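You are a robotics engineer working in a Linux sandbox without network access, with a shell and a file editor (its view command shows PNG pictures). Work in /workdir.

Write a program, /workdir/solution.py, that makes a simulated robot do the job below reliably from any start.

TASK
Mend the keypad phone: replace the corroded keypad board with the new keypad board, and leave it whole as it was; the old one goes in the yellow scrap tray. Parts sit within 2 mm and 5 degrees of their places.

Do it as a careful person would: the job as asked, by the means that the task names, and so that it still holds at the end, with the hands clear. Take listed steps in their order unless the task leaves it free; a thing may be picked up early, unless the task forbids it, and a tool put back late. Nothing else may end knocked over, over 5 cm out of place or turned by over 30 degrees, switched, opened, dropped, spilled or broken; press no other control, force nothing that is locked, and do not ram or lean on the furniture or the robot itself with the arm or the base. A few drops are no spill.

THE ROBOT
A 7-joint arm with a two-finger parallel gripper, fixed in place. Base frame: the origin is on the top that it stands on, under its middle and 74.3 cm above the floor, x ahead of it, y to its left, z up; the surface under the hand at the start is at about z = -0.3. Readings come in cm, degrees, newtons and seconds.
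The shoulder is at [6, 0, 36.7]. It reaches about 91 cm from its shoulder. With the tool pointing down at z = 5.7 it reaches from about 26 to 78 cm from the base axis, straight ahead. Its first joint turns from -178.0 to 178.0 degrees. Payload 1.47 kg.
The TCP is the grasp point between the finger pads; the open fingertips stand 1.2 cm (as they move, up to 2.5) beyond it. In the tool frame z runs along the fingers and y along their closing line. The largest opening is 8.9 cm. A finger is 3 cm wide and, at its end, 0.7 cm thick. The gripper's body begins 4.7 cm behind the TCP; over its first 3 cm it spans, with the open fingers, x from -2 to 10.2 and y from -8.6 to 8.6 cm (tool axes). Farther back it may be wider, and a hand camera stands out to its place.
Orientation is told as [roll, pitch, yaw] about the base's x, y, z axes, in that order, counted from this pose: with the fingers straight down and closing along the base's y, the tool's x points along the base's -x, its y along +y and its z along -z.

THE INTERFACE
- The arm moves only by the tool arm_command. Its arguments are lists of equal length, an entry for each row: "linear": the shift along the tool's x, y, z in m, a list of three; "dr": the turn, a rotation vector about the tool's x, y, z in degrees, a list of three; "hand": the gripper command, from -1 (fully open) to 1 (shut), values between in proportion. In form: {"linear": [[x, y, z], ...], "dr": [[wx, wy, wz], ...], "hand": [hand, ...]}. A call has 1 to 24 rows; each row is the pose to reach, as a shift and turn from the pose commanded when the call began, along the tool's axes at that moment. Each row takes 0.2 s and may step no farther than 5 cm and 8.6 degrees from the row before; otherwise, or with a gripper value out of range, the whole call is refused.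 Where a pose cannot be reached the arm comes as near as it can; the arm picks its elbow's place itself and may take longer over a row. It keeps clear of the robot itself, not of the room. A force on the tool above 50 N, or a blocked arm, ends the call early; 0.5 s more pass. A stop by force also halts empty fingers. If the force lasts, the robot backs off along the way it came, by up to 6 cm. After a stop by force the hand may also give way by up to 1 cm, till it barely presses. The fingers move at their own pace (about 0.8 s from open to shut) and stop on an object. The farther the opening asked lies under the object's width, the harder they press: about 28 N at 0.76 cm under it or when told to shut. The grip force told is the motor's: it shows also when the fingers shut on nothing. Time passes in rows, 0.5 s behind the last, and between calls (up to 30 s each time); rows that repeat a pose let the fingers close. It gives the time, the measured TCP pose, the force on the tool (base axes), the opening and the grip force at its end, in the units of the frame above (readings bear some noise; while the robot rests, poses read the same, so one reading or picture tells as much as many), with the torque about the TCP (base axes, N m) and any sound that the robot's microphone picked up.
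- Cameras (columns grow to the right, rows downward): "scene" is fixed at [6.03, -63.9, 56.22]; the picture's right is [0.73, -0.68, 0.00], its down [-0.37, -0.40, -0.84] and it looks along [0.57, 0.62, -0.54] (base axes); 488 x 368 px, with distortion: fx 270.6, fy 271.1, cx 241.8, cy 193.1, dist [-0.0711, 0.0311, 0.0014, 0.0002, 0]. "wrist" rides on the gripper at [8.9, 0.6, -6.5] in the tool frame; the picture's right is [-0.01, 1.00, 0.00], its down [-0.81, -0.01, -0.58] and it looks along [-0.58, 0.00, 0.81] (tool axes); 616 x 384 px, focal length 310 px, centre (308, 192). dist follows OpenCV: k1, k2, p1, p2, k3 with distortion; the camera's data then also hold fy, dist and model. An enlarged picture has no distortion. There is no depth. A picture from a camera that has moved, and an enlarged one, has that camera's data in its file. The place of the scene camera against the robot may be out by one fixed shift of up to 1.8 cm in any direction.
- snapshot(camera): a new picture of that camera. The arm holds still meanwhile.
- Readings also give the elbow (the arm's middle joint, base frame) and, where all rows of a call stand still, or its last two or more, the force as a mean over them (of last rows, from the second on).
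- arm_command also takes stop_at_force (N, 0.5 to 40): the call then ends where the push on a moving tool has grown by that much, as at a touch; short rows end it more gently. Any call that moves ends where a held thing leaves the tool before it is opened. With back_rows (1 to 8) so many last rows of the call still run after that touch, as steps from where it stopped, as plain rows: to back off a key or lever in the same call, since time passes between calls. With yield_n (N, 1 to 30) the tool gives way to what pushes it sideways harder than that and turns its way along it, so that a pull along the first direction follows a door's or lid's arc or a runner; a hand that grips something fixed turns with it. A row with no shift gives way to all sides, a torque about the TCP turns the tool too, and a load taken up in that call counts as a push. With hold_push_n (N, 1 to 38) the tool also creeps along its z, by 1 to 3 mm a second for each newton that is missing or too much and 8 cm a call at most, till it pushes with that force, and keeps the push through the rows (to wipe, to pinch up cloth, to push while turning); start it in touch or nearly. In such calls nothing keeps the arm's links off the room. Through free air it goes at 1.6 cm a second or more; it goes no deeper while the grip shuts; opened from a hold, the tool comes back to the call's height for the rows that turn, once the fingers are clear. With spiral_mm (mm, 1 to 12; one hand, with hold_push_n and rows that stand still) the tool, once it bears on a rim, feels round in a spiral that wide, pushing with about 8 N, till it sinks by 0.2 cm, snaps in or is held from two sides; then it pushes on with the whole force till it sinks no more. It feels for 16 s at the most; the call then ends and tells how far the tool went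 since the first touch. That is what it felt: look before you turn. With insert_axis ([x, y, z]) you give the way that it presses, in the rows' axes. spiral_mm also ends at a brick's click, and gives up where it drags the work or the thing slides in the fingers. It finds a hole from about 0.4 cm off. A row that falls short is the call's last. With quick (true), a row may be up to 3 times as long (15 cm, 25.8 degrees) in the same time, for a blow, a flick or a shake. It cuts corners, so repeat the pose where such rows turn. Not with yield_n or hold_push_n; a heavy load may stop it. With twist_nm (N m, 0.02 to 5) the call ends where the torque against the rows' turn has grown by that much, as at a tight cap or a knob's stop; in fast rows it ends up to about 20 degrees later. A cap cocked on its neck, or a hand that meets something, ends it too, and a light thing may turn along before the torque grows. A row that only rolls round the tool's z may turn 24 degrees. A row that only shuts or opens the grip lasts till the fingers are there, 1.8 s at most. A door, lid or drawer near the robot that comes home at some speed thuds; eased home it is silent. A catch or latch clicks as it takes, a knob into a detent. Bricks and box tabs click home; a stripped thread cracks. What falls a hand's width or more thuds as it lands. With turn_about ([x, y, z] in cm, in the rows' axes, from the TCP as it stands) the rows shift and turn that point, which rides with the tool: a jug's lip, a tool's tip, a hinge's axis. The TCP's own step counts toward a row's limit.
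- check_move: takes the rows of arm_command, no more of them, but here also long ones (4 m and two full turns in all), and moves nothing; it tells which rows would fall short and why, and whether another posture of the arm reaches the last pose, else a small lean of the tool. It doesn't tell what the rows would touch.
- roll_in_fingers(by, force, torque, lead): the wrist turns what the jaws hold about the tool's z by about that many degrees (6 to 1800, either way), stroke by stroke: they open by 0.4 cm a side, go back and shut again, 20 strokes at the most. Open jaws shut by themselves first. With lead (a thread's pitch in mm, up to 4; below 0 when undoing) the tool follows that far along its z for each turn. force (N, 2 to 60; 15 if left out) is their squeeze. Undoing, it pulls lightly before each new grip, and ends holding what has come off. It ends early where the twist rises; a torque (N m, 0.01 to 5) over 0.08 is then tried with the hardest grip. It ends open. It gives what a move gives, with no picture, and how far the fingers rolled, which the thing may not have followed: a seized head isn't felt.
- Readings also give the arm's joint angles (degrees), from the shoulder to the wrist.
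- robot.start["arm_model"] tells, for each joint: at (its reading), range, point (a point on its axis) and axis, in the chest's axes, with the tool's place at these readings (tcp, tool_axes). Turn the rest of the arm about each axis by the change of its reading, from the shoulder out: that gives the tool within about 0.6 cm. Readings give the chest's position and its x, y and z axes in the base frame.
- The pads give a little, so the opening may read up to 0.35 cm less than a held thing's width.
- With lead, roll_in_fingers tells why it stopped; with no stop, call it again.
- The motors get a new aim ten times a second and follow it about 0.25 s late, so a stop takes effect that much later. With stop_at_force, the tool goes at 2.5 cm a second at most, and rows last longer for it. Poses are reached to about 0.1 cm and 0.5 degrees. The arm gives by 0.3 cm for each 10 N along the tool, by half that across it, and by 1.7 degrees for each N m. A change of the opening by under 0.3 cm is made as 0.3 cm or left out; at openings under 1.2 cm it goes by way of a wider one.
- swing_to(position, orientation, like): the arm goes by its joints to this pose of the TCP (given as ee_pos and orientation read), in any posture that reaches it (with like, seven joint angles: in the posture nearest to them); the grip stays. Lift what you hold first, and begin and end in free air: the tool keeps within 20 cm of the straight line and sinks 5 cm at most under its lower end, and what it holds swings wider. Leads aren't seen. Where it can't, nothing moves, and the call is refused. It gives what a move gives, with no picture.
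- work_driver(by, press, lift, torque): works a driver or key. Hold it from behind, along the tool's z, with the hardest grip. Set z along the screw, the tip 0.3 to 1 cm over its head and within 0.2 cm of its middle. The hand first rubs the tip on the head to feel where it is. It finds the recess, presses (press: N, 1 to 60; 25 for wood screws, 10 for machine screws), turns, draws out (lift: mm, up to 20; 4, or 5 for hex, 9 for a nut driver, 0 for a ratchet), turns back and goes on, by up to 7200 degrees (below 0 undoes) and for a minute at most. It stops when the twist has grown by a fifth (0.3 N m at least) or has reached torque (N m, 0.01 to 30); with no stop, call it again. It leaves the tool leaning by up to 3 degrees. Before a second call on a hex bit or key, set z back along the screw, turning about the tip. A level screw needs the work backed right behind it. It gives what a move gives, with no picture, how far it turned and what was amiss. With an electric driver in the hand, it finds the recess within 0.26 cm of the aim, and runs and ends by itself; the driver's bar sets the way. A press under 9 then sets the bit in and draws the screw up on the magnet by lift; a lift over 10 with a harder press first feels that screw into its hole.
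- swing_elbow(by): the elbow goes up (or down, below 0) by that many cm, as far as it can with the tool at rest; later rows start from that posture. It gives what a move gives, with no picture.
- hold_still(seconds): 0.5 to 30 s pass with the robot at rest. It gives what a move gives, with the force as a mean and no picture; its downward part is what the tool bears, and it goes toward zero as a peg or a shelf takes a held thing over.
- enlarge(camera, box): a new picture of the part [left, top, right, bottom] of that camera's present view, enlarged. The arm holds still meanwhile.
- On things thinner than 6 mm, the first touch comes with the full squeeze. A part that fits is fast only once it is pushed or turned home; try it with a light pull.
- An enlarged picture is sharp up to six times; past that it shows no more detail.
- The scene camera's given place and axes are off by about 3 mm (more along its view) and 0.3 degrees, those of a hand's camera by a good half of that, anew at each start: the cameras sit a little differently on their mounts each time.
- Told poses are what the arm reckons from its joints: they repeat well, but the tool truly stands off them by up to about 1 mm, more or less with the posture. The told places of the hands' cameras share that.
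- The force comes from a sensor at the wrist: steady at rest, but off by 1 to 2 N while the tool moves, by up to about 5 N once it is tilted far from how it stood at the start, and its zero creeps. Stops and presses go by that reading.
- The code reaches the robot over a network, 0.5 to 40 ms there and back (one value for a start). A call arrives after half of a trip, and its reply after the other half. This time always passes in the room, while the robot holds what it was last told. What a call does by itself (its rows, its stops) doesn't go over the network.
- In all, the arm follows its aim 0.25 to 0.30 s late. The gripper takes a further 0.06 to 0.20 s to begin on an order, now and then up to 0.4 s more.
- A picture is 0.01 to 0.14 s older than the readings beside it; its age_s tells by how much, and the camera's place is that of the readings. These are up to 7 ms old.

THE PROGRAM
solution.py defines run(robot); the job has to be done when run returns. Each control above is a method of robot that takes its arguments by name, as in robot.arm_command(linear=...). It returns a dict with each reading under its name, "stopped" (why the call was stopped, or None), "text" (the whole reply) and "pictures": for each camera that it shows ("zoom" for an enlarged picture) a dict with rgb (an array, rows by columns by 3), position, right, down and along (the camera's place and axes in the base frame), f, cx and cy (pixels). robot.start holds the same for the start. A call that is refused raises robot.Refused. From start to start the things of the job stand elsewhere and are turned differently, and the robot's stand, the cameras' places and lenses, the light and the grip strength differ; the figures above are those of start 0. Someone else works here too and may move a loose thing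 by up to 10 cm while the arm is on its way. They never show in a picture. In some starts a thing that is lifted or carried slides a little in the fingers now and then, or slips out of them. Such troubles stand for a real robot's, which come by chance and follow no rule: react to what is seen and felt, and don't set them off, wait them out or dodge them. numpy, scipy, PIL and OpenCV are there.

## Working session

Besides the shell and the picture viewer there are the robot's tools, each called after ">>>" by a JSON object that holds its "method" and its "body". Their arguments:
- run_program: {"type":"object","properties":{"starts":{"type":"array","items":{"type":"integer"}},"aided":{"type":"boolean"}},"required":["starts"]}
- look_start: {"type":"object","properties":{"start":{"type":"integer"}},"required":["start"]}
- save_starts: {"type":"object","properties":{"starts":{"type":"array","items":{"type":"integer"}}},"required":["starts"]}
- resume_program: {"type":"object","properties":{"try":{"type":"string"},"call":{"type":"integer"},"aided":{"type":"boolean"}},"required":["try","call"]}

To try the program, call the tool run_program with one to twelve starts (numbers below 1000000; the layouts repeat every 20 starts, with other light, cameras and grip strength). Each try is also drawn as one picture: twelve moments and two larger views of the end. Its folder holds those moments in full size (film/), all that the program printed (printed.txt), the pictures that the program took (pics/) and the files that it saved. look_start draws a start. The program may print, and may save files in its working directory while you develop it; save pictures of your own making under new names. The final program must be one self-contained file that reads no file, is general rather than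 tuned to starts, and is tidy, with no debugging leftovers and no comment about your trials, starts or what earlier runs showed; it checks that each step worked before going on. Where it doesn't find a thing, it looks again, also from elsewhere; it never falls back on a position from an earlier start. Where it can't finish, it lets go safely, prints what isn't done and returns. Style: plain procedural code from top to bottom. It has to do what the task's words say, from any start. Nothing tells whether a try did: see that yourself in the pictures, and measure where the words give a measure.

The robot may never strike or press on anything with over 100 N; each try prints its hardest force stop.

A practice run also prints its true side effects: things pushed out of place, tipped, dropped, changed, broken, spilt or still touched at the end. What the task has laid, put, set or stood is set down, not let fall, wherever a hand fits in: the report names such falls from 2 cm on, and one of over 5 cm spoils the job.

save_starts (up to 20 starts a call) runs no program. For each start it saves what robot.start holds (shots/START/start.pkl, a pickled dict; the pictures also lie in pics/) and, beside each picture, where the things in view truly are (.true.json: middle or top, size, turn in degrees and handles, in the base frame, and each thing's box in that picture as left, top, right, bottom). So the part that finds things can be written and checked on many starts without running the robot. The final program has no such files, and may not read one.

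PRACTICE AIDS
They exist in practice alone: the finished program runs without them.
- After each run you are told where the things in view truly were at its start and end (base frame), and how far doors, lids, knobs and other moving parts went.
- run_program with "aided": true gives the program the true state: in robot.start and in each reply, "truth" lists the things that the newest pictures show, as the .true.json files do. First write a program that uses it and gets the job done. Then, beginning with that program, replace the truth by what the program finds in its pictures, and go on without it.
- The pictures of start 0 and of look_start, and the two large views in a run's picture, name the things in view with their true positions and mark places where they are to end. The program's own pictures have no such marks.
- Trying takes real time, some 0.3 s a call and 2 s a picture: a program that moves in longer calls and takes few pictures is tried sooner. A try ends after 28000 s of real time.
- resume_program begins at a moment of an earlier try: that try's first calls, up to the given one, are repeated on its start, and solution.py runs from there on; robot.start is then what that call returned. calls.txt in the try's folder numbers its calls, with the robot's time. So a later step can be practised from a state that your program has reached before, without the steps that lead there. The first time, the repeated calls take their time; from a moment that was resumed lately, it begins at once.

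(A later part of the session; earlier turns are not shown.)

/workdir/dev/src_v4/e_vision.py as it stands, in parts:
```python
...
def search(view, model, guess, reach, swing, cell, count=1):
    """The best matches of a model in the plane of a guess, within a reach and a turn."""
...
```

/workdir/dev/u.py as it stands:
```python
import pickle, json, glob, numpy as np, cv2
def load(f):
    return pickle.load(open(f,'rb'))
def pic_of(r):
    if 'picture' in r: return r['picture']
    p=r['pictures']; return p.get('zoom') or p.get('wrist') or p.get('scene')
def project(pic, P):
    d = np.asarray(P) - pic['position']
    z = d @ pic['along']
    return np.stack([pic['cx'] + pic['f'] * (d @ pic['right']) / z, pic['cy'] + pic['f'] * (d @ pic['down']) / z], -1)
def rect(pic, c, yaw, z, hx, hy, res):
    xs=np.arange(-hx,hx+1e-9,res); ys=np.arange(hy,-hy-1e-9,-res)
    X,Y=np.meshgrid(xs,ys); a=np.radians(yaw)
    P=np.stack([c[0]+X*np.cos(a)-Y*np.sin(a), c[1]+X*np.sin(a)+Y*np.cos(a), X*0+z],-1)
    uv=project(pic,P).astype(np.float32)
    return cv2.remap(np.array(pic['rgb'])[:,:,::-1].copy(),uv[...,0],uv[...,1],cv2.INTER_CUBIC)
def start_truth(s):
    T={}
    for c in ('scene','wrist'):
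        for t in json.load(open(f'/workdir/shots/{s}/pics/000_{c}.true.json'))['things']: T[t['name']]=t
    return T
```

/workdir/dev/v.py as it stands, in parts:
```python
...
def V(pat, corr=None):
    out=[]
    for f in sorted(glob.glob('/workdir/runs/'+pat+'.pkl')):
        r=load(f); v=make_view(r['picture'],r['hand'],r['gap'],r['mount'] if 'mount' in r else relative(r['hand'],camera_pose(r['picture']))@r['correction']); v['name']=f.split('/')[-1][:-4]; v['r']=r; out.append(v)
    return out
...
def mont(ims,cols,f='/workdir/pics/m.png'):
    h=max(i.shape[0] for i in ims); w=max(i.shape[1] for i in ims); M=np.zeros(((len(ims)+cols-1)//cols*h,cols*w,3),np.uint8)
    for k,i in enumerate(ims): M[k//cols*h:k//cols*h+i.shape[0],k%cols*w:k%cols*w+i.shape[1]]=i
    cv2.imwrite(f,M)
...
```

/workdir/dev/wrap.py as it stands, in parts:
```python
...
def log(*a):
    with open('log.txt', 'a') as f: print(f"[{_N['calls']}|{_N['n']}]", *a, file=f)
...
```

```bash
cd /workdir/dev; ls ../runs/052_start301/ | grep -E '^(12[0-5]|136|32[89]|33[0-2])_'; cat pm.py; python - <<'E'
from v import *
ims=[]
for n in (122,123,124,329):
    w=V(f'052_start301/{n}_*')[0]
    ims.append(cv2.resize(w['rgb'].astype(np.uint8)[:,:,::-1],None,fx=1.3,fy=1.3))
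mont(ims,2)
E
```

```text
120_sheet_insp.pkl
121_sheet_pick.pkl
122_sheet_put.pkl
123_sheet_insp.pkl
124_sheet_insp.pkl
125_sheet_insp.pkl
136_sheet_put.pkl
328_sheet_pick.pkl
329_sheet_put.pkl
330_sheet_insp.pkl
331_sheet_insp.pkl
332_sheet_insp.pkl
import sys,cv2,numpy as np,glob
from u import *
R,cols,sc=sys.argv[1],int(sys.argv[2]),float(sys.argv[3])
fs=[f for p in sys.argv[4:] for f in sorted(glob.glob(f'/workdir/runs/{R}*/*{p}.pkl'))]
w,h=int(616*sc),int(384*sc)
M=np.zeros(((len(fs)+cols-1)//cols*h,cols*w,3),np.uint8)
for k,f in enumerate(fs):
    i=cv2.resize(np.array(pic_of(load(f))['rgb'])[:,:,::-1],(w,h),interpolation=cv2.INTER_CUBIC if sc>1 else cv2.INTER_AREA)
    cv2.putText(i,f.split('/')[-1][:-4],(3,14),0,0.5,(255,0,255),1)
    M[k//cols*h:k//cols*h+h,k%cols*w:k%cols*w+w]=i
cv2.imwrite('/workdir/pics/m.png',M)
```

View /workdir/pics/m.png

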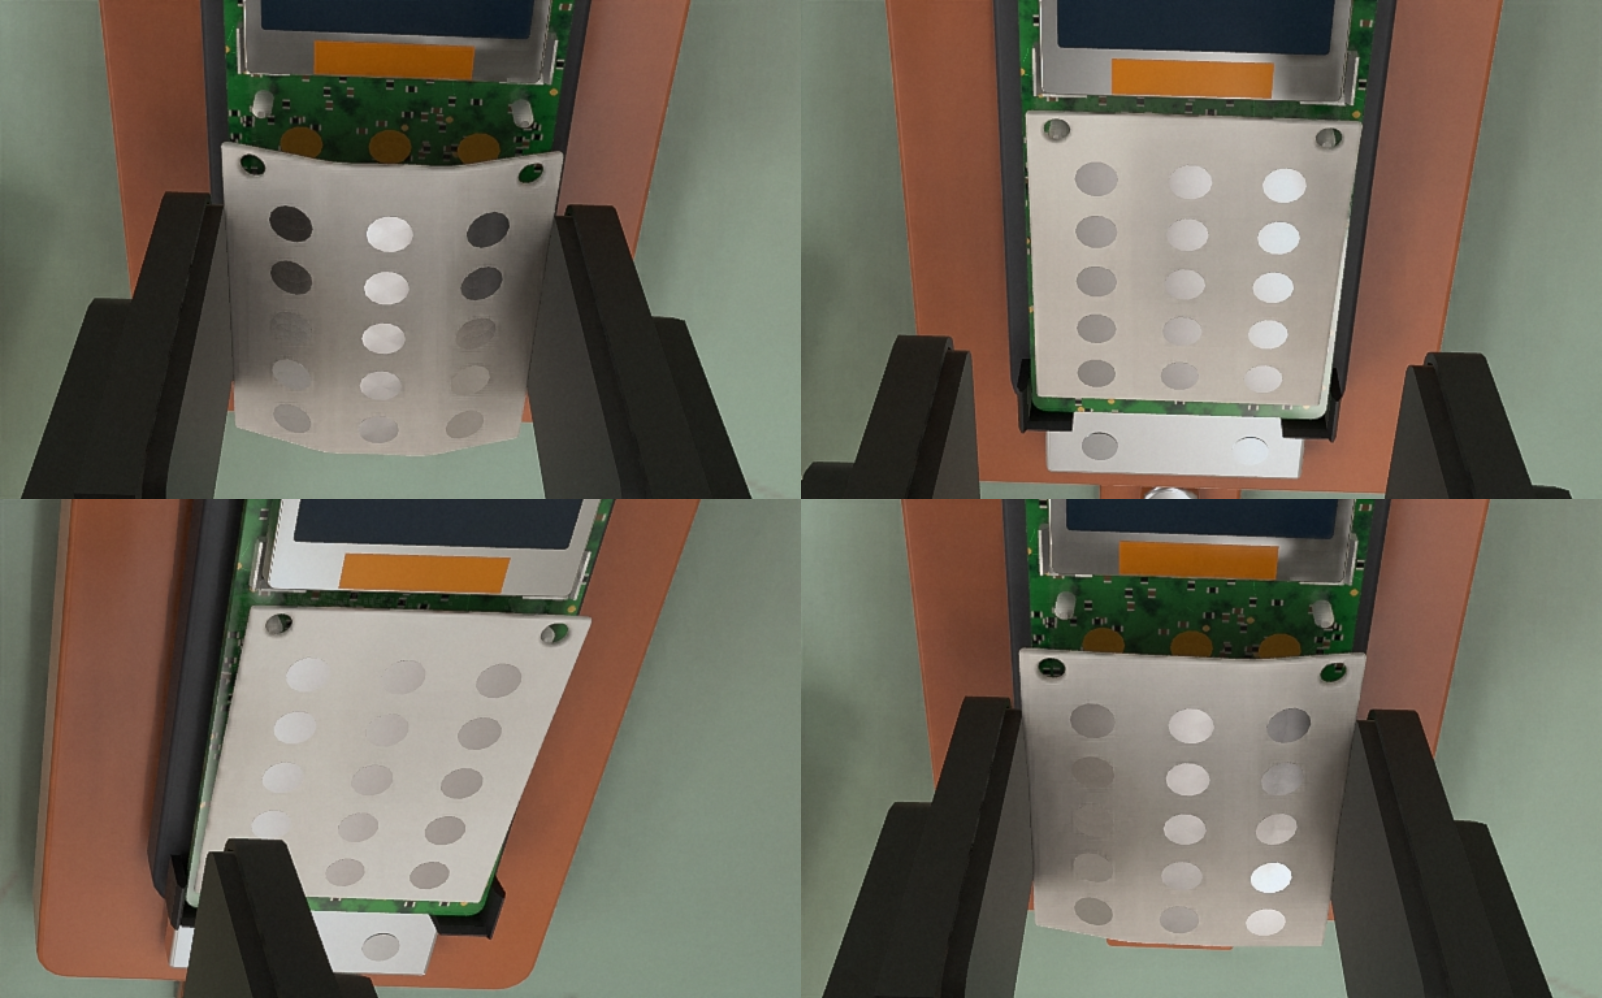

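```bash
cd /workdir/dev; cat > t27.py <<'E'
"""seat placements of a part: in-hand measurements against the outcome"""
import sys,glob,re,numpy as np
name=sys.argv[1]
num=lambda s:[float(x) for x in re.findall(r'-?\d+\.?\d*(?:e-?\d+)?',s)]
for d in sorted(glob.glob('/workdir/runs/04[89]*')+glob.glob('/workdir/runs/05*')):
    ms=[];down=None;grip=None
    for l in open(d+'/log.txt'):
        if f'measure {name} 1' in l:
            m=re.search(r'\|(\d+)\].* 1 \[(.*?)\] (\S+) free \[(.*?)\] (\S+) bow (\S+)',l)
            ms.append((int(m[1]),num(m[2]),float(m[3]),num(m[4]),float(m[5]),float(m[6])))
        if ' grip ' in l and l.split()[1]=='grip': grip=l.split()[2]
        if '   at ' in l: down=num(l.split(' at ')[1])
        m=re.search(rf'TRANSFER {name} (seat|rest) (\d+) \[(.*?)\] (\w+)',l)
        if m:
            r=num(m[3])
            if m[1]=='seat' and m[2]!='0' and len(ms)>=2 and down and abs(r[0])<1:
                print(d[-12:],m[4][0],'res',np.round([r[0],r[1],r[2],r[4]],2),'g',grip,'at',np.round(down[:3],2),' '.join(f"#{n} p{p[0]:+.2f} {ps:.2f} f{f[0]:+.2f},{f[2]:+.2f},{f[4]:+.1f} {fs:.2f}{'*' if fs>ps+.055 else ''}" for n,p,ps,f,fs,b in ms[-2:]))
            ms=[];down=None
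E
python t27.py 'dome sheet' | grep -v 'start301 F'; python t27.py keymat
```

```text
s/049_start2 F res [-0.13  0.06  0.13  4.4 ] g 0.100 at [-0.05  0.02  0.12] #322 p-0.01 0.69 f+0.10,-0.10,-1.1 0.77* #323 p-0.00 0.75 f+0.01,-0.01,-0.1 0.75
s/049_start2 F res [-0.15 -0.03  0.19  4.73] g 0.070 at [-0.02 -0.03  0.14] #336 p+0.00 0.71 f+0.12,-0.11,-1.0 0.77* #337 p+0.00 0.71 f+0.12,-0.12,-1.0 0.78*
s/049_start2 F res [-0.2   0.04  0.2   4.8 ] g 0.100 at [-0.04  0.03  0.14] #353 p-0.01 0.69 f+0.16,-0.17,-1.2 0.73 #354 p+0.00 0.62 f+0.17,-0.16,-1.2 0.68*
s/049_start4 T res [ 0.05 -0.   -0.02  0.  ] g 0.075 at [-0.    0.01  0.2 ] #500 p+0.15 0.64 f+0.08,+0.07,-0.0 0.83* #501 p+0.00 0.67 f+0.01,-0.00,-0.0 0.80*
s/049_start9 T res [ 0.   -0.02 -0.01  0.  ] g 0.099 at [0.01 0.02 0.08] #518 p+0.02 0.63 f+0.17,-0.14,-1.2 0.75* #519 p-0.01 0.62 f-0.01,+0.00,-0.1 0.71*
050_start200 F res [-0.21 -0.04  0.2   4.94] g 0.087 at [-0.02 -0.04  0.11] #130 p+0.04 0.51 f+0.12,-0.05,-1.9 0.71* #131 p+0.04 0.76 f-0.01,+0.06,+0.3 0.78
050_start200 T res [-0.02 -0.02 -0.01  0.  ] g 0.047 at [-0.04 -0.    0.16] #144 p+0.02 0.79 f+0.09,-0.07,-0.7 0.84 #145 p+0.00 0.81 f+0.06,-0.06,-0.6 0.84
050_start201 T res [ 0.02  0.01 -0.    0.  ] g 0.091 at [0.01 0.01 0.15] #121 p-0.00 0.82 f+0.09,-0.10,-0.6 0.87 #122 p-0.00 0.82 f+0.09,-0.10,-0.6 0.87
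050_start202 T res [-0.07  0.06  0.01  0.  ] g 0.082 at [0.03 0.02 0.16] #144 p+0.00 0.73 f+0.09,-0.09,-0.2 0.81* #145 p-0.00 0.82 f-0.00,-0.00,-0.1 0.82
050_start203 T res [ 0.01 -0.04 -0.01  0.  ] g 0.016 at [ 0.03 -0.01  0.15] #139 p+0.08 0.63 f+0.05,+0.03,+0.4 0.68 #140 p-0.04 0.62 f-0.01,-0.04,+0.3 0.76*
050_start204 T res [-0.03 -0.   -0.01 -0.  ] g 0.070 at [-0.02 -0.02  0.15] #149 p+0.02 0.82 f+0.06,-0.04,-0.6 0.86 #150 p+0.00 0.74 f+0.03,-0.03,-0.5 0.76
050_start205 T res [ 0.06 -0.   -0.01  0.  ] g 0.098 at [0.05 0.02 0.21] #150 p-0.00 0.77 f+0.14,-0.14,-0.9 0.82 #151 p-0.01 0.78 f+0.13,-0.14,-0.9 0.83
050_start206 T res [ 0.05  0.   -0.01  0.  ] g 0.076 at [ 0.02 -0.1   0.17] #167 p+0.01 0.80 f+0.08,-0.07,-0.4 0.81 #168 p-0.01 0.76 f+0.05,-0.06,-0.5 0.78
050_start207 F res [-0.12 -0.02  0.14  4.51] g 0.085 at [ 0.02 -0.05  0.12] #135 p-0.02 0.70 f+0.14,-0.15,-1.1 0.77* #136 p-0.00 0.73 f-0.01,+0.00,-0.0 0.74
050_start207 T res [ 0.12  0.01 -0.01  0.  ] g 0.085 at [ 0.02 -0.01  0.21] #149 p-0.04 0.68 f+0.10,-0.13,-0.9 0.71 #150 p+0.00 0.66 f+0.15,-0.14,-0.9 0.69
050_start208 T res [ 0.03 -0.03 -0.01 -0.  ] g 0.109 at [-0.01 -0.04  0.21] #171 p-0.04 0.72 f+0.09,-0.13,-0.9 0.76 #172 p+0.00 0.69 f+0.12,-0.12,-0.9 0.74
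050_start209 T res [ 0.05 -0.   -0.03 -0.  ] g 0.076 at [ 0.03 -0.    0.12] #144 p-0.03 0.73 f+0.07,-0.10,-1.0 0.80* #145 p+0.00 0.74 f+0.00,-0.00,-0.0 0.76
050_start210 T res [-0.01  0.04 -0.    0.  ] g 0.078 at [0.01 0.02 0.2 ] #159 p+0.00 0.76 f+0.11,-0.10,-0.7 0.80 #160 p-0.01 0.74 f+0.10,-0.10,-0.8 0.77
050_start211 T res [ 0. -0.  0.  0.] g 0.096 at [0.01 0.   0.18] #124 p+0.00 0.72 f+0.15,-0.15,-1.2 0.79* #125 p-0.01 0.78 f-0.02,+0.02,+0.1 0.79
051_start212 T res [ 0.   -0.01 -0.01  0.  ] g 0.052 at [-0.03  0.02  0.22] #180 p-0.06 0.79 f+0.06,-0.11,-0.9 0.84 #181 p-0.00 0.80 f+0.12,-0.12,-0.9 0.85
051_start213 T res [ 0.01 -0.03 -0.03  0.  ] g 0.087 at [-0.01 -0.04  0.16] #214 p-0.03 0.76 f+0.09,-0.12,-0.9 0.81 #215 p+0.00 0.78 f+0.11,-0.11,-0.8 0.83
051_start214 T res [ 0.04  0.03 -0.02 -0.  ] g 0.028 at [-0.03 -0.03  0.15] #251 p-0.06 0.71 f+0.07,-0.12,-1.2 0.82* #252 p-0.00 0.82 f+0.00,-0.00,+0.1 0.86
051_start215 F res [-0.12 -0.02  0.14  4.76] g 0.083 at [-0.01  0.01  0.15] #201 p+0.04 0.77 f+0.15,-0.10,-0.8 0.85* #202 p+0.00 0.81 f-0.01,+0.01,+0.0 0.83
051_start216 T res [ 0.02 -0.01  0.    0.  ] g 0.019 at [-0.02  0.02  0.18] #293 p+0.10 0.62 f+0.09,+0.00,-0.1 0.87* #294 p+0.01 0.61 f-0.01,+0.01,-0.0 0.78*
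051_start217 T res [ 0.02 -0.   -0.03  0.  ] g 0.080 at [-0.03 -0.01  0.18] #251 p+0.01 0.78 f+0.12,-0.12,-0.8 0.83 #252 p-0.00 0.79 f+0.12,-0.12,-0.7 0.84
051_start218 T res [-0.01  0.   -0.01  0.  ] g 0.079 at [0.04 0.03 0.23] #280 p-0.01 0.81 f+0.07,-0.08,-0.6 0.84 #281 p-0.01 0.79 f+0.09,-0.09,-0.7 0.83
051_start220 T res [-0.01 -0.03 -0.03  0.  ] g 0.017 at [-0.04 -0.02  0.16] #226 p-0.03 0.82 f+0.04,-0.06,-0.5 0.86 #227 p-0.00 0.76 f+0.07,-0.07,-0.5 0.79
052_start300 T res [-0.03 -0.04  0.    0.  ] g 0.087 at [ 0.03 -0.08  0.19] #116 p+0.01 0.79 f+0.08,-0.06,-0.7 0.85* #117 p+0.00 0.77 f+0.07,-0.07,-0.8 0.82
052_start301 T res [ 0.01 -0.02 -0.    0.  ] g 0.033 at [-0.03 -0.01  0.14] #328 p-0.03 0.67 f+0.04,-0.06,-0.9 0.69 #329 p+0.00 0.67 f+0.05,-0.04,-0.8 0.69
052_start302 F res [-0.19 -0.01  0.2   4.82] g 0.101 at [-0.01  0.03  0.06] #141 p-0.04 0.65 f+0.15,-0.18,-1.3 0.71* #142 p-0.00 0.72 f-0.01,+0.01,+0.1 0.72
052_start302 F res [-0.13  0.    0.18  4.87] g 0.071 at [0.01 0.01 0.17] #155 p-0.03 0.65 f+0.13,-0.16,-1.3 0.76* #156 p-0.00 0.74 f+0.00,-0.01,+0.0 0.75
052_start303 T res [ 0.04 -0.02 -0.01  0.  ] g 0.086 at [0.09 0.   0.18] #174 p+0.04 0.82 f+0.11,-0.07,-0.4 0.84 #175 p-0.00 0.85 f+0.07,-0.07,-0.4 0.87
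052_start304 T res [-0.    0.03 -0.    0.  ] g 0.066 at [-0.01  0.06  0.1 ] #162 p+0.03 0.82 f+0.09,-0.06,-0.4 0.84 #163 p+0.00 0.77 f+0.07,-0.06,-0.4 0.79
052_start305 T res [-0.01 -0.   -0.03  0.  ] g 0.052 at [0.04 0.02 0.21] #134 p+0.06 0.79 f+0.11,-0.04,-0.6 0.83 #135 p-0.01 0.83 f+0.04,-0.04,-0.6 0.87
052_start306 F res [-0.12 -0.04  0.16  4.89] g 0.102 at [ 0.03 -0.04  0.14] #157 p-0.02 0.74 f+0.14,-0.14,-1.1 0.80* #158 p-0.00 0.75 f+0.15,-0.14,-1.2 0.81*
052_start307 F res [-0.22  0.05  0.2   4.75] g 0.102 at [-0.02  0.05  0.13] #121 p+0.05 0.49 f+0.17,-0.10,-2.0 0.73* #122 p+0.04 0.74 f-0.00,+0.04,+0.1 0.75
052_start307 F res [-0.18 -0.01  0.21  5.18] g 0.102 at [-0.03  0.01  0.21] #135 p-0.01 0.69 f+0.15,-0.15,-1.5 0.78* #136 p+0.00 0.77 f+0.00,+0.00,+0.0 0.78
052_start307 T res [-0.01 -0.04  0.    0.  ] g 0.062 at [ 0.06 -0.    0.15] #152 p-0.05 0.59 f+0.07,-0.11,-1.4 0.73* #153 p+0.03 0.67 f+0.02,+0.01,+0.0 0.79*
052_start308 T res [-0.07 -0.04  0.01  0.  ] g 0.080 at [-0.04  0.    0.12] #165 p+0.04 0.73 f+0.17,-0.12,-0.7 0.77 #166 p+0.01 0.73 f+0.12,-0.11,-0.7 0.75
052_start315 T res [-0.03  0.   -0.02  0.  ] g 0.073 at [-0.01  0.01  0.12] #117 p+0.01 0.74 f+0.08,-0.07,-0.4 0.75 #118 p+0.01 0.73 f+0.07,-0.07,-0.5 0.75
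052_start316 T res [-0.06  0.05  0.01  0.  ] g 0.093 at [0.03 0.01 0.14] #175 p-0.01 0.81 f+0.10,-0.11,-0.6 0.85 #176 p+0.00 0.83 f+0.10,-0.09,-0.6 0.87
052_start319 T res [ 0.03 -0.   -0.    0.  ] g 0.098 at [-0.01 -0.01  0.12] #143 p+0.03 0.77 f+0.10,-0.07,-0.4 0.79 #144 p-0.05 0.78 f+0.07,-0.12,-0.7 0.84*
s/049_start2 T res [-0.02  0.02 -0.01 -0.  ] g 0.018 at [-0.    0.02 -0.01] #365 p+0.01 0.86 f+0.02,-0.00,-0.6 0.91 #366 p-0.01 0.85 f+0.01,-0.01,-0.7 0.91*
s/049_start4 T res [-0.06 -0.    0.02  0.  ] g 0.039 at [-0.   -0.02 -0.05] #508 p+0.02 0.83 f+0.04,-0.02,-0.8 0.91* #509 p+0.00 0.83 f+0.03,-0.03,-0.9 0.92*
050_start200 F res [ 0.11  0.01  0.02 -0.  ] g 0.086 at [ 0.04 -0.07  0.06] #189 p+0.01 0.77 f+0.08,-0.06,-0.9 0.84* #190 p-0.01 0.84 f-0.03,+0.02,+0.3 0.87
050_start200 F res [-0.    0.03  0.01 -0.  ] g 0.046 at [-0.03  0.11  0.09] #197 p-0.01 0.68 f+0.03,-0.02,-1.8 0.89* #198 p-0.00 0.88 f+0.01,-0.01,-0.0 0.88
050_start200 F res [ 0.07 -0.04  0.04 -0.  ] g 0.046 at [ 0.04 -0.04  0.08] #229 p+0.01 0.61 f+0.07,+0.01,-2.4 0.88* #230 p+0.00 0.87 f+0.01,-0.01,-0.0 0.88
050_start200 F res [ 0.15 -0.34  0.04 -0.  ] g 0.046 at [0.06 0.01 0.18] #242 p+0.25 0.36 f+0.29,-0.10,+1.5 0.50* #243 p-0.01 0.36 f-0.12,+0.12,+1.0 0.37
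050_start200 F res [ 0.03 -0.04  0.04 -0.  ] g 0.086 at [-0.    0.04  0.01] #267 p+0.01 0.59 f+0.08,-0.08,-3.1 0.87* #268 p+0.00 0.83 f-0.01,+0.01,+0.0 0.86
050_start200 F res [ 0.    0.41  0.06 -0.  ] g 0.046 at [0.02 0.03 0.01] #278 p-0.03 0.64 f+0.14,-0.14,-3.1 0.81* #279 p-0.00 0.80 f-0.04,+0.05,+0.3 0.81
050_start200 F res [ 0.16 -0.04  0.01 -0.  ] g 0.046 at [ 0.01 -0.01  0.06] #296 p-0.00 0.55 f+0.11,-0.08,-3.1 0.87* #297 p-0.00 0.88 f+0.00,-0.00,+0.0 0.87
050_start200 F res [ 0.07 -0.1   0.02 -1.74] g 0.046 at [0.05 0.03 0.09] #304 p-0.06 0.57 f+0.03,-0.06,-3.1 0.87* #305 p-0.01 0.86 f-0.01,+0.01,-0.2 0.87
050_start200 F res [-0.02  0.09  0.05 -0.  ] g 0.046 at [-0.01  0.12  0.03] #315 p+0.00 0.81 f+0.08,-0.08,-1.0 0.87* #316 p+0.00 0.86 f+0.00,+0.00,+0.0 0.88
050_start200 F res [ 0.07 -0.13  0.05 -0.  ] g 0.046 at [ 0.08 -0.03  0.13] #330 p-0.00 0.63 f+0.07,-0.05,-2.2 0.85* #331 p+0.00 0.86 f-0.05,+0.01,+0.3 0.86
050_start200 F res [ 0.1   0.05  0.03 -0.  ] g 0.046 at [-0.03 -0.04  0.09] #369 p-0.07 0.53 f+0.07,-0.10,-4.3 0.86* #370 p+0.00 0.83 f-0.00,+0.00,-0.0 0.86
050_start200 F res [ 0.1   0.07  0.04 -0.  ] g 0.046 at [ 0.04 -0.05  0.05] #387 p-0.06 0.53 f+0.08,-0.10,-4.1 0.87* #388 p-0.01 0.87 f-0.02,+0.02,+0.0 0.88
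050_start200 F res [ 0.07  0.09  0.05 -0.  ] g 0.046 at [0.02 0.01 0.01] #419 p+0.01 0.77 f+0.04,-0.02,-0.9 0.84* #420 p-0.00 0.79 f+0.01,-0.01,-0.8 0.86*
050_start201 T res [ 0.02  0.02 -0.02  0.  ] g 0.050 at [0.01 0.02 0.01] #129 p-0.01 0.89 f+0.02,-0.07,-0.4 0.92 #130 p-0.03 0.88 f+0.03,-0.10,-0.5 0.90
050_start202 T res [-0.02 -0.01  0.02  0.  ] g 0.056 at [-0.02 -0.01 -0.  ] #152 p-0.00 0.91 f+0.04,-0.05,-0.4 0.94 #153 p-0.01 0.90 f+0.05,-0.06,-0.5 0.92
050_start203 T res [ 0.01  0.   -0.03 -0.  ] g 0.035 at [ 0.01  0.01 -0.01] #147 p-0.02 0.86 f+0.04,-0.06,-0.9 0.91 #148 p-0.01 0.85 f+0.06,-0.08,-1.1 0.91*
050_start204 T res [0.04 0.02 0.01 0.  ] g 0.035 at [ 0.    0.01 -0.02] #157 p-0.05 0.89 f+0.04,-0.09,-0.7 0.94 #158 p+0.00 0.84 f+0.09,-0.09,-0.7 0.89
050_start205 T res [-0.04 -0.   -0.    0.  ] g 0.046 at [-0.03  0.01  0.01] #158 p+0.00 0.89 f+0.02,-0.02,-0.6 0.93 #159 p-0.01 0.90 f+0.01,-0.02,-0.5 0.93
050_start206 T res [ 0.02  0.03 -0.02 -0.  ] g 0.025 at [0.04 0.05 0.02] #175 p+0.03 0.84 f+0.06,-0.03,-0.7 0.91* #176 p-0.05 0.86 f-0.02,-0.03,-0.3 0.86
050_start207 T res [-0.05 -0.03  0.   -0.  ] g 0.051 at [ 0.03 -0.01 -0.03] #160 p+0.02 0.81 f+0.11,-0.08,-1.0 0.89* #161 p-0.01 0.89 f-0.04,+0.03,+0.2 0.90
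050_start208 T res [ 0.02 -0.02 -0.02 -0.  ] g 0.065 at [ 0.   -0.06  0.03] #183 p-0.03 0.89 f+0.02,-0.05,-0.4 0.92 #184 p-0.00 0.89 f+0.06,-0.06,-0.5 0.93
050_start209 T res [-0.04 -0.06 -0.01 -0.  ] g 0.014 at [-0.   -0.06 -0.03] #152 p-0.05 0.89 f+0.01,-0.06,-0.4 0.93 #153 p-0.01 0.87 f+0.08,-0.09,-0.7 0.93*
050_start210 T res [ 0.07 -0.01 -0.02  0.  ] g 0.035 at [ 0.02 -0.03 -0.  ] #167 p-0.03 0.86 f+0.08,-0.11,-1.0 0.91 #168 p-0.01 0.85 f+0.11,-0.11,-1.1 0.89
050_start211 T res [-0.02 -0.01  0.01  0.  ] g 0.070 at [-0.02  0.01  0.04] #132 p-0.02 0.86 f+0.07,-0.09,-0.7 0.90 #133 p-0.01 0.85 f+0.08,-0.10,-0.8 0.89
051_start212 T res [ 0.01  0.01 -0.    0.  ] g 0.033 at [-0.02  0.    0.02] #201 p-0.01 0.84 f+0.02,-0.07,-0.5 0.88 #202 p+0.00 0.88 f+0.02,-0.07,-0.4 0.93
051_start213 F res [-0.16  0.03  0.09  3.5 ] g 0.070 at [-0.05  0.02 -0.06] #225 p-0.03 0.81 f+0.12,-0.15,-1.1 0.88* #226 p-0.01 0.87 f-0.07,+0.06,+0.4 0.87
051_start213 T res [-0.03  0.02 -0.01  0.  ] g 0.030 at [ 0.03 -0.    0.02] #233 p-0.05 0.83 f+0.06,-0.11,-1.0 0.93* #234 p-0.00 0.89 f+0.01,-0.02,-0.1 0.91
051_start214 F res [-0.13 -0.04  0.09  2.82] g 0.042 at [-0.02 -0.01 -0.05] #274 p-0.03 0.75 f+0.10,-0.16,-1.4 0.81* #275 p-0.01 0.83 f-0.09,+0.09,+0.9 0.89*
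051_start215 T res [-0.03 -0.03 -0.01 -0.  ] g 0.080 at [ 0.02  0.02 -0.04] #229 p-0.02 0.82 f+0.04,-0.06,-0.9 0.86 #230 p+0.00 0.87 f+0.07,-0.07,-0.8 0.92
051_start216 T res [ 0.02  0.01 -0.01  0.  ] g 0.037 at [-0.    0.02 -0.04] #321 p-0.00 0.81 f+0.07,-0.03,-1.1 0.90* #322 p+0.01 0.85 f+0.06,-0.05,-0.8 0.91*
051_start217 T res [ 0.   -0.02 -0.   -0.  ] g 0.070 at [ 0.05  0.01 -0.01] #259 p-0.01 0.92 f+0.01,-0.02,-0.5 0.93 #260 p-0.01 0.91 f+0.03,-0.04,-0.6 0.94
051_start218 T res [0.04 0.02 0.   0.  ] g 0.056 at [0.   0.06 0.03] #300 p-0.10 0.82 f-0.14,-0.03,+0.8 0.93* #301 p-0.04 0.84 f-0.07,-0.03,+0.8 0.92*
051_start220 T res [ 0.01  0.02 -0.01 -0.  ] g 0.059 at [-0.01  0.   -0.  ] #237 p-0.14 0.86 f-0.03,-0.10,-0.7 0.89 #238 p-0.00 0.88 f+0.06,-0.06,-0.6 0.91
052_start300 T res [ 0.02 -0.07  0.02  0.  ] g 0.036 at [ 0.04 -0.05  0.  ] #124 p+0.02 0.90 f+0.07,-0.05,-0.4 0.92 #125 p+0.00 0.89 f+0.03,-0.03,-0.3 0.89
052_start301 T res [ 0.01  0.03 -0.01  0.  ] g 0.073 at [ 0.01  0.01 -0.06] #336 p+0.01 0.85 f+0.02,-0.01,-0.5 0.91* #337 p-0.03 0.85 f-0.02,-0.00,-0.5 0.90
052_start302 T res [-0.03  0.03  0.01  0.  ] g 0.059 at [-0.03  0.06 -0.01] #174 p-0.05 0.86 f+0.04,-0.10,-0.7 0.90 #175 p-0.01 0.84 f+0.10,-0.11,-1.0 0.91*
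052_start303 T res [-0.03  0.01  0.02  0.  ] g 0.052 at [ 0.01  0.04 -0.01] #182 p-0.00 0.91 f+0.05,-0.05,-0.4 0.94 #183 p-0.01 0.88 f+0.06,-0.07,-0.6 0.91
052_start304 T res [0.01 0.01 0.   0.  ] g 0.040 at [ 0.04  0.02 -0.05] #189 p-0.03 0.93 f+0.01,-0.04,-0.4 0.95 #190 p-0.00 0.92 f+0.05,-0.06,-0.5 0.95
052_start305 T res [-0.03  0.02 -0.02 -0.  ] g 0.039 at [-0.    0.03 -0.05] #146 p+0.05 0.92 f+0.05,-0.01,-0.2 0.92 #147 p-0.01 0.94 f-0.01,-0.00,-0.2 0.94
052_start306 T res [ 0.06  0.04 -0.02  0.  ] g 0.032 at [-0.02  0.07 -0.05] #188 p+0.00 0.90 f-0.01,+0.02,-0.2 0.93 #189 p-0.01 0.88 f-0.02,+0.02,-0.3 0.92
052_start307 T res [-0.05  0.03  0.02  0.  ] g 0.075 at [0.01 0.04 0.01] #160 p+0.01 0.84 f+0.08,-0.03,-0.7 0.89 #161 p+0.02 0.86 f+0.05,-0.03,-0.7 0.90
052_start308 T res [-0.06  0.03  0.02  0.  ] g 0.057 at [-0.01  0.01 -0.03] #173 p+0.00 0.89 f+0.04,-0.03,-0.4 0.91 #174 p+0.01 0.86 f+0.05,-0.04,-0.5 0.88
052_start315 T res [ 0.04 -0.02 -0.01  0.  ] g 0.071 at [ 0.02 -0.02  0.  ] #125 p-0.02 0.89 f+0.03,-0.05,-0.6 0.93 #126 p+0.00 0.86 f+0.05,-0.05,-0.6 0.88
052_start316 T res [-0.03 -0.03 -0.02 -0.  ] g 0.060 at [-0.03 -0.04 -0.  ] #183 p+0.02 0.88 f+0.06,-0.08,-0.5 0.91 #184 p-0.00 0.85 f+0.05,-0.10,-0.5 0.91*
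052_start319 T res [ 0.03  0.02 -0.02  0.  ] g 0.044 at [-0.04  0.05 -0.  ] #151 p-0.07 0.90 f-0.02,-0.05,-0.3 0.93 #152 p-0.01 0.90 f+0.05,-0.06,-0.3 0.93
```

```bash
cd /workdir; bash dev/L 052_start308 | awk '/TRANSFER old board rest 1/{p=1} p{print} /TRANSFER new board seat 3/{exit}' | cut -c1-190; echo; bash dev/L 052_start304 | awk '/TRANSFER old board rest 1/{p=1} p{print} /TRANSFER new board seat 2/{exit}' | cut -c1-190 | grep -v 'TRUE corr'
```

```text
[501|98] TRANSFER old board rest 1 [-.038 .123 .022 .509 . -.] True
[502|98] REACH [70.61, 32.23, 6.33] [.0, .0, -171.5] F [-.2, .4, -.1] gap 4.53 grip .0 ['out of reach, approached as far as the arm can: ro']
[511|101] measure new board 3 [.009 .012 -.013 -.123] .41 free [.004 .013 -.001 -.144 .167 .241] .41 bow .0
[511|101] LOCATE new board [.009 .012 -.013 -.123 -. -.] .41 True .3
[511|101] TRUE new keypad board [64.9, 32.1, 1.1] [10.6, 4.1, .5] 8.0 0 [.9, 1.4]
[511|101] TRUE corroded keypad board [63.7, 10.4, .3] [10.6, 4.1, .5] 19.0 0 [.0, .5]
[511|101] TRANSFER new board seat 0 [26.243 5.122 -1.149 -174.903 . .] False
[512|101] REACH [70.43, 32.73, 6.49] [-.1, .0, -171.9] F [.3, .7, .2] gap 4.53 grip .1 ['out of reach, approached as far as the arm can: ro']
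[513|101] REACH [70.4, 32.72, 6.43] [-.1, .0, -171.9] F [.1, .5, -.1] gap 4.53 grip .0 ['out of reach, approached as far as the arm can: ro']
[521|104] measure new board 3 [.044 -.021 -.032 -.036] .39 free [.048 -.013 -.028 -.221 .214 -.369] .39 bow .0
[521|104] LOCATE new board [.044 -.021 -.032 -.036 . -.] .39 True .3
[521|104] TRUE new keypad board [64.9, 32.1, 1.1] [10.6, 4.1, .5] 8.0 0 [.9, 1.4]
[521|104] TRUE corroded keypad board [63.7, 10.4, .3] [10.6, 4.1, .5] 19.0 0 [.0, .5]
[522|104] REACH [71.48, 30.82, 15.1] [.0, .1, -174.9] F [.3, .6, .2] gap 4.53 grip .1 ['out of reach, approached as far as the arm can: ro']
[525|105] recognise 334 7
[527|106] candidate True .3 .55 [66.641 32.193 1.1 8.076 . .]
[527|106] candidate True .3 .53 [65.688 32.058 1.1 8.076 . .]
[527|106] candidate True .3 .46 [71.127 32.866 1.1 -171.924 . .]
[527|106] candidate True .3 .37 [70.056 32.779 1.1 -169.806 . .]
[544|114] triangulated True .3 [66.576 32.179 .956 8.026 -.179 -.86] .47
[544|114] triangulated True .3 [65.765 32.068 .941 8.057 -.16 -.753] .56
[544|114] triangulated True .3 [70.89 32.809 .921 -171.847 .102 .422] .4
[544|114] triangulated True .3 [70.117 32.695 .952 -171.783 .167 .771] .41
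[554|117] measure new board 3 [-.851 .053 -.066 .063] .74 free [-.853 .054 -.063 .049 .038 -.265] .75 bow .0
[554|117] SOUGHT new board [64.915 32.001 .875 8.12 . -.] .74 True .3
[554|117] TRUE new keypad board [64.9, 32.1, 1.1] [10.6, 4.1, .5] 8.0 0 [.9, 1.4]
[554|117] TRUE corroded keypad board [63.7, 10.4, .3] [10.6, 4.1, .5] 19.0 0 [.0, .5]
[554|117] TRANSFER new board seat 1 [20.19 4.635 -1.165 5.14 . -.] False
[554|117] clearances [np.float64(1.09), np.float64(1.4), np.float64(1.09), np.float64(1.09)]
[555|117] REACH [69.61, 32.64, 23.52] [.1, -.2, 8.0] F [.3, .3, .0] gap 8.87 grip .1 ['out of reach, approached as far as the arm can: ro']
[559|117] lean 20.0 [36.0, 57.1, -9.1, 80.3, 5.9, 33.8, 18.6]
[562|118] measure new board 1 [.038 -.058 . .078] .74 free [.036 -.058 -.001 .085 .213 -.058] .75 bow .0
[566|118] top .046
[574|118] miss [.022 .013 .005 .075 . -.228] [39.9, 56.2, -11.9, 91.3, 4.9, 14.9, 22.0]
[575|118] grip .016 .007 [65.41, 32.0, 3.84] [-.2, 20.0, -171.8] F [.0, .0, .0] gap 3.72 grip 17.2 []
[578|119] measure new board 1 [.004 -.019 . -.109] .66 free [.006 -.02 .012 -.101 .134 .049] .69 bow .0
[578|119] below 0
[578|119] up [65.41, 31.99, 4.9] [-.2, 20.0, -171.8] F [.0, .2, -.4] gap 3.72 grip 16.9 []
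[578|119] TRUE new keypad board [64.9, 32.0, 2.2] [10.6, 4.1, .5] 8.0 0 [1.9, 2.4]
[578|119] TRUE corroded keypad board [63.7, 10.4, .3] [10.6, 4.1, .5] 19.0 0 [.0, .5]
[580|119] STOPPED [45.49, 26.36, 6.24] [-.2, 20.3, -177.1] F [-.2, .1, -.2] gap 3.53 grip .0 ['stopped in row 22: the held thing left the tool; t']
[580|119] CARRY STOPPED
[580|119] TRUE new keypad board [46.4, 26.9, 2.5] [10.6, 4.1, .5] 4.0 2 [2.1, 3.0]
[580|119] TRUE corroded keypad board [63.7, 10.4, .3] [10.6, 4.1, .5] 19.0 0 [.0, .5]
[582|120] measure new board 1 [-.065 .422 -. .501] .25 free [-.235 .374 -.597 .379 4.849 -.937] .42 bow .0
[582|120] below 0
[594|123] measure new board 3 [-.08 -.781 -.127 -.374] .22 free [-.104 -.778 -.095 -.448 .524 -.006] .23 bow .0
[594|123] LOCATE new board [-.08 -.781 -.127 -.374 . .] .22 True .3
[594|123] TRUE new keypad board [46.4, 26.9, 2.5] [10.6, 4.1, .5] 4.0 2 [2.1, 3.0]
[594|123] TRUE corroded keypad board [63.7, 10.4, .3] [10.6, 4.1, .5] 19.0 0 [.0, .5]
[599|124] recognise 533 33
[608|128] triangulated True .3 [46.458 26.807 2.289 3.707 -2.31 -.138] .74
[608|128] triangulated True .3 [46.681 26.812 3.117 5.141 41.891 2.182] .22
[618|131] measure new board 3 [-.086 -.012 .116 .386] .49 free [-.062 .008 -.002 .066 -2.196 .147] .79 bow .0
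[618|131] SOUGHT new board [46.395 26.811 2.287 3.773 -2.196 .147] .79 True .3
[618|131] TRUE new keypad board [46.4, 26.9, 2.5] [10.6, 4.1, .5] 4.0 2 [2.1, 3.0]
[618|131] TRUE corroded keypad board [63.7, 10.4, .3] [10.6, 4.1, .5] 19.0 0 [.0, .5]
[618|131] TRANSFER new board seat 2 [1.426 .415 .231 .794 -2.196 .147] False
[618|131] clearances [np.float64(0.27), np.float64(0.64), np.float64(0.38), np.float64(0.17)]
[636|131] miss [.027 -.022 -.012 -.174 .196 -.053] [-5.0, 42.3, 36.0, 121.6, -52.4, 30.7, -113.1]
[637|131] grip .004 -.011 [46.33, 26.78, 4.48] [.2, -2.0, 3.7] F [.0, .0, .6] gap 4.09 grip 18.0 []
[640|132] measure new board 1 [.01 -.007 -. .142] .81 free [.032 -.009 -.024 .138 -.1 .076] .83 bow .0
[640|132] below 0
[640|132] up [46.31, 26.83, 5.6] [.1, -2.0, 3.7] F [.1, .1, -.2] gap 4.09 grip 18.3 []
[640|132] TRUE new keypad board [46.4, 26.9, 3.7] [10.6, 4.1, .5] 4.0 2 [3.2, 4.1]
[640|132] TRUE corroded keypad board [63.7, 10.4, .3] [10.6, 4.1, .5] 19.0 0 [.0, .5]
[645|133] measure new board 1 [.001 .014 -. .187] .81 free [.028 .013 -.029 .175 -.155 .011] .83 bow .0
[645|133] below 0
[652|133] hover [.012 .024 .59 .02 .005 .2] [-6.8, 41.4, 37.8, 123.4, -49.5, 31.8, -114.6]
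[653|133] down [44.97, 26.34, 4.51] [.2, .2, 3.0] F [-.2, -.2, -.1] gap 4.09 grip 18.4 ['stopped in row 6: the force on the tool changed by']
[654|133] at [-.028 .026 .26 .02 .005 .2]
[657|134] measure new board 1 [-.003 .013 -. .183] .81 free [.022 .012 -.026 .169 -.13 -.023] .83 bow .0
[657|134] below 0
[660|134] hover [-.002 .005 .65 .02 .005 .2] [-6.8, 41.3, 37.9, 123.5, -49.5, 31.9, -114.7]
[661|134] down [45.0, 26.33, 4.52] [.2, .2, 3.0] F [-.1, .2, -.2] gap 4.09 grip 17.9 ['stopped in row 6: the force on the tool changed by']
[662|134] at [-.001 .025 .28 .02 .005 .2]
[665|135] measure new board 1 [.001 .012 -. .201] .79 free [.031 .012 -.033 .178 -.194 -.008] .81 bow .0
[665|135] below 0
[671|135] hover [.074 .021 .609 .02 -.095 .2] [-6.7, 41.3, 37.7, 123.3, -49.5, 31.8, -114.7]
[672|135] down [45.1, 26.36, 4.6] [.2, .1, 3.0] F [.8, .3, .6] gap 4.09 grip 18.4 ['stopped in row 4: the force on the tool changed by']
[673|135] at [.095 .04 .349 .02 -.095 .2]
[676|136] measure new board 1 [.003 .012 -. .225] .79 free [.026 .013 -.029 .199 -.25 -.021] .82 bow .0
[676|136] below 0
[683|136] hover [-.033 .027 .579 .02 -.096 .2] [-6.6, 41.2, 37.7, 123.6, -49.6, 31.6, -114.4]
[684|136] down [44.98, 26.32, 4.29] [.2, .1, 3.0] F [.1, .6, .4] gap 4.09 grip 18.2 ['stopped in row 9: the force on the tool changed by']
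[685|136] at [-.014 .006 .049 .02 -.096 .2]
[696|139] measure new board 3 [-.021 -.003 .019 .165] .66 free [-.029 -. .045 .112 .292 -.061] .66 bow .0
[696|139] LOCATE new board [-.021 -.003 .019 .165 . -.] .66 True .3
[696|139] TRUE new keypad board [45.0, 26.4, 2.3] [10.6, 4.1, .5] 3.0 0 [2.1, 2.5]
[696|139] TRUE corroded keypad board [63.7, 10.4, .3] [10.6, 4.1, .5] 19.0 0 [.0, .5]
[696|139] TRANSFER new board seat 3 [-.021 -.003 .01 .165 . -.] True

[660|112] TRANSFER old board rest 1 [.094 .043 .023 .302 . -.] True
[670|115] measure new board 3 [.044 .018 .037 .028] .56 free [.035 .018 .038 -.009 -.153 -.267] .55 bow .0
[670|115] LOCATE new board [.044 .018 .037 .028 -. -.] .56 True .3
[670|115] TRUE new keypad board [68.7, 28.7, .9] [9.9, 3.8, .4] -1.0 0 [.7, 1.2]
[670|115] TRUE charging board [2.2, 26.1, 1.0] [2.1, 2.5, .3] -1.0 0 [.9, 1.2]
[670|115] TRANSFER new board seat 0 [23.069 4.261 -1.178 -.431 -. -.] False
[671|115] REACH [70.35, 28.67, 6.17] [.0, -.1, -1.2] F [-.8, .0, .8] gap 4.23 grip .1 ['out of reach, approached as far as the arm can: ro']
[672|115] REACH [70.21, 28.72, 6.14] [-.1, .0, -1.1] F [-.8, .1, .6] gap 4.23 grip .0 ['out of reach, approached as far as the arm can: ro']
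[676|116] REACH [70.24, 28.52, 6.12] [-.3, .5, -1.1] F [-.7, .1, .9] gap 4.23 grip .2 ['out of reach, approached as far as the arm can: ro']
[682|118] measure new board 3 [-.006 -.035 .005 -.014] .83 free [-.001 -.035 -.007 -.016 -.129 .058] .83 bow .0
[682|118] LOCATE new board [-.006 -.035 .005 -.014 -. .] .83 True .3
[682|118] TRUE new keypad board [68.7, 28.7, .9] [9.9, 3.8, .4] -1.0 0 [.7, 1.2]
[682|118] TRUE charging board [2.2, 26.1, 1.0] [2.1, 2.5, .3] -1.0 0 [.9, 1.2]
[682|118] TRANSFER new board seat 1 [23.064 4.226 -1.176 -.445 -. .] False
[692|118] miss [.006 -.006 .006 -.04 . -.] [8.1, 75.1, 32.5, 55.1, -37.5, 58.5, -139.6]
[693|118] grip .017 .016 [68.76, 28.66, 2.71] [.0, -.1, -1.1] F [-.8, -.3, 1.0] gap 3.8 grip 18.2 []
[696|119] measure new board 1 [.06 -.029 . .477] .6 free [.023 -.027 .048 .384 -.026 -1.57] .87 bow .0
[696|119] below 0
[696|119] up [68.77, 28.66, 3.79] [.0, -.1, -1.1] F [-.5, .0, .5] gap 3.8 grip 18.5 []
[696|119] TRUE new keypad board [68.8, 28.7, 2.1] [9.9, 3.8, .4] -1.0 2 [1.8, 2.3]
[696|119] TRUE charging board [2.2, 26.1, 1.0] [2.1, 2.5, .3] -1.0 0 [.9, 1.2]
[702|120] measure new board 1 [-.004 -.014 . .458] .67 free [-.005 -.01 .002 .368 -.081 -1.629] .84 bow .0
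[702|120] below 0
[713|120] hover [-.004 .003 .602 -.086 -.027 -.] [-5.9, 40.0, 34.5, 124.4, -47.8, 29.5, -113.7]
[714|120] down [45.63, 24.72, 4.01] [.0, -.1, -.7] F [-.4, .2, 1.2] gap 3.8 grip 17.7 ['stopped in row 7: the force on the tool changed by']
[715|120] at [-.004 .023 .172 -.086 -.027 -.]
[726|123] measure new board 3 [-.05 .007 .066 .124] .64 free [-.053 .006 .081 .164 .281 -.17] .66 bow .0
[726|123] LOCATE new board [-.05 .007 .066 .124 . -.] .64 True .3
[726|123] TRUE new keypad board [45.6, 24.7, 2.1] [9.9, 3.8, .4] -1.0 0 [1.9, 2.3]
[726|123] TRUE charging board [2.2, 26.1, 1.0] [2.1, 2.5, .3] -1.0 0 [.9, 1.2]
[726|123] TRANSFER new board seat 2 [-.05 .007 .033 .124 . -.] True
```

```bash
cd /workdir; bash dev/L 052_start308 | awk '/CAL/{p=1} p{print} /TRANSFER/{exit}' | cut -c1-170; for d in runs/05*; do echo $d $(grep 'hunt new' $d/log.txt | awk '{print $5"/"$6}') '|' $(grep 'LOCATE new board' $d/log.txt | sed 's/.*\] //' | awk '{print $1}') '| old' $(grep 'LOCATE old board' $d/log.txt | sed 's/.*\] //' | awk '{print $1}'); done
```

```text
[42|11] CAL [44.993 26.323 1.688 2.979 -.061 -.138] 1.023569206804653 [.198 -.077 -.017 -.044 .106 -.106] touch .06096409086908028
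[48|13] hunt spare mat .51 .65 [26.042 26.299 .797 2.979]
[52|15] hunt scrap tray .94 .96 [63.767 10.313 -.4 18.694]
[56|17] hunt new board .67 .83 [70.916 33.065 .726 -171.559]
[59|17] REACH [70.36, 32.86, 6.58] [.0, .0, -171.1] F [.5, .6, -.1] gap 3.35 grip .1 ['out of reach, approached as far as the arm can: ro']
[68|20] measure new board 3 [.013 .25 .188 -.241] .47 free [.008 .248 .202 -.191 .2 .127] .47 bow .0
[68|20] LOCATE new board [.013 .25 .188 -.241 . .] .47 True .3
[68|20] TRUE new keypad board [64.9, 32.1, 1.1] [10.6, 4.1, .5] 8.0 0 [.9, 1.4]
[78|23] measure front shell 3 [-.047 .028 -.008 .004] .69 free [-.05 .027 -.007 .003 -.167 -.092] .71 bow .0
[78|23] LOCATE front shell [-.047 .028 -.008 .004 -. -.] .69 True 1.0
[78|23] TRUE red front shell [45.0, 26.4, 2.2] [11.4, 4.8, 1.0] 3.0 0 [1.8, 2.7]
[78|23] TRANSFER front shell rest 0 [18.879 -8.633 .948 .004 -. -.] False
runs/050_start200 0.7/0.93 | 0.76 0.65 0.7 0.65 0.75 | old 0.65 0.68
runs/050_start201 0.44/0.45 0.43/0.41 0.74/0.87 | 0.74 0.73 0.69 0.71 0.6 | old 0.63 0.72
runs/050_start202 0.44/0.42 0.43/0.29 0.43/0.42 0.41/0.37 0.46/0.5 0.44/0.32 0.76/0.94 | 0.74 0.64 0.74 0.62 0.72 | old 0.64 0.77
runs/050_start203 0.45/0.42 0.45/0.45 0.43/0.49 0.59/0.84 | 0.75 0.78 0.67 0.71 0.64 | old 0.7 0.58
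runs/050_start204 0.39/0.64 0.41/0.28 0.39/0.23 0.73/0.92 | 0.79 0.72 0.64 0.67 0.71 | old 0.76 0.72
runs/050_start205 0.43/0.27 0.43/0.38 0.42/0.55 0.56/0.85 | 0.75 0.7 0.75 0.74 0.76 | old 0.73 0.67
runs/050_start206 0.48/0.37 0.44/0.38 0.43/0.39 0.44/0.38 0.42/0.4 0.5/0.46 0.4/0.4 0.37/0.4 0.61/0.86 | 0.78 0.65 0.73 0.63 0.67 | old 0.64 0.54
runs/050_start207 0.44/0.78 | 0.6 0.68 0.71 0.73 0.69 | old 0.69 0.64
runs/050_start208 0.76/0.91 | 0.74 0.78 0.66 0.72 0.7 | old 0.67 0.74
runs/050_start209 0.41/0.35 0.43/0.4 0.42/0.38 0.46/0.33 0.43/0.35 0.42/0.31 0.66/0.91 | 0.67 0.77 0.77 0.8 0.74 | old 0.67 0.73
runs/050_start210 0.44/0.44 0.43/0.43 0.46/0.43 0.43/0.46 0.45/0.41 0.6/0.86 | 0.82 0.77 0.74 0.78 0.83 | old 0.73 0.76
runs/050_start211 0.43/0.48 0.42/0.47 0.42/0.49 0.76/0.88 | 0.64 0.64 0.67 0.81 0.58 | old 0.7 0.57
runs/051_start212 0.56/0.77 | 0.7 0.77 0.81 0.76 0.81 0.78 | old 0.63 0.64
runs/051_start213 0.46/0.48 0.44/0.53 0.63/0.82 | 0.76 0.76 0.78 0.81 0.71 | old 0.75 0.6
runs/051_start214 0.66/0.81 | 0.82 0.77 0.8 0.8 0.74 | old 0.71 0.58
runs/051_start215 0.46/0.65 0.43/0.39 0.67/0.9 | 0.64 0.62 0.82 0.81 0.67 0.74 | old 0.78 0.76
runs/051_start216 0.45/0.41 0.42/0.43 0.42/0.31 0.41/0.28 0.4/0.44 0.39/0.39 0.4/0.32 0.38/0.33 0.37/0.26 0.41/0.33 0.39/0.39 0.38/0.3 0.72/0.86 | 0.72 0.78 0.81 0.78 0.76 | old 0.73 0.72
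runs/051_start217 0.41/0.39 0.4/0.44 0.8/0.86 | 0.67 0.73 0.71 0.63 0.6 | old 0.71 0.67
runs/051_start218 0.43/0.41 0.42/0.53 0.42/0.47 0.41/0.43 0.6/0.89 | 0.76 0.79 0.76 0.7 0.59 | old 0.75 0.45 0.31 0.28 0.64 0.77 0.74 0.72 0.65 0.67 0.7 0.71 0.63
runs/051_start220 0.64/0.9 | 0.69 0.6 0.66 0.65 0.72 | old 0.62 0.68
runs/052_start300 0.75/0.95 | 0.63 0.73 0.82 0.69 0.67 | old 0.6 0.79
runs/052_start301 0.42/0.42 0.41/0.4 0.76/0.84 | 0.64 0.75 0.74 0.68 0.75 | old 0.65 0.63
runs/052_start302 0.45/0.43 0.44/0.46 0.42/0.44 0.5/0.44 0.45/0.44 0.4/0.45 0.38/0.29 0.38/0.35 0.61/0.88 | 0.66 0.74 0.74 0.71 0.7 | old 0.68 0.59
runs/052_start303 0.49/0.44 0.46/0.53 0.47/0.62 0.43/0.32 0.44/0.34 0.64/0.84 | 0.75 0.75 0.68 0.69 0.73 | old 0.57 0.77
runs/052_start304 0.39/0.38 0.44/0.45 0.67/0.91 | 0.64 0.56 0.83 0.64 0.68 0.61 | old 0.61 0.59
runs/052_start305 0.45/0.55 0.41/0.46 0.62/0.8 | 0.81 0.77 0.67 0.66 0.78 0.55 | old 0.7 0.67
runs/052_start306 0.42/0.42 0.42/0.38 0.41/0.38 0.46/0.45 0.41/0.44 0.64/0.84 | 0.54 0.77 0.74 0.8 0.72 | old 0.6 0.58
runs/052_start307 0.45/0.37 0.44/0.37 0.7/0.89 | 0.66 0.76 0.7 0.68 0.65 | old 0.61 0.69
runs/052_start308 0.67/0.83 | 0.47 0.41 0.39 0.22 0.66 0.79 0.6 | old 0.65 0.7
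runs/052_start315 0.7/0.87 | 0.78 0.79 0.71 0.78 0.59 | old 0.72 0.64
runs/052_start316 0.43/0.44 0.43/0.44 0.41/0.39 0.42/0.45 0.41/0.32 0.42/0.34 0.41/0.31 0.37/0.29 0.37/0.3 0.36/0.29 0.46/0.37 0.45/0.32 0.43/0.4 0.68/0.89 | 0.69 0.67 0.75 0.68 0.62 | old 0.64 0.78
runs/052_start319 0.44/0.37 0.42/0.34 0.43/0.33 0.67/0.93 | 0.74 0.75 0.63 0.77 0.8 | old 0.75 0.71
```

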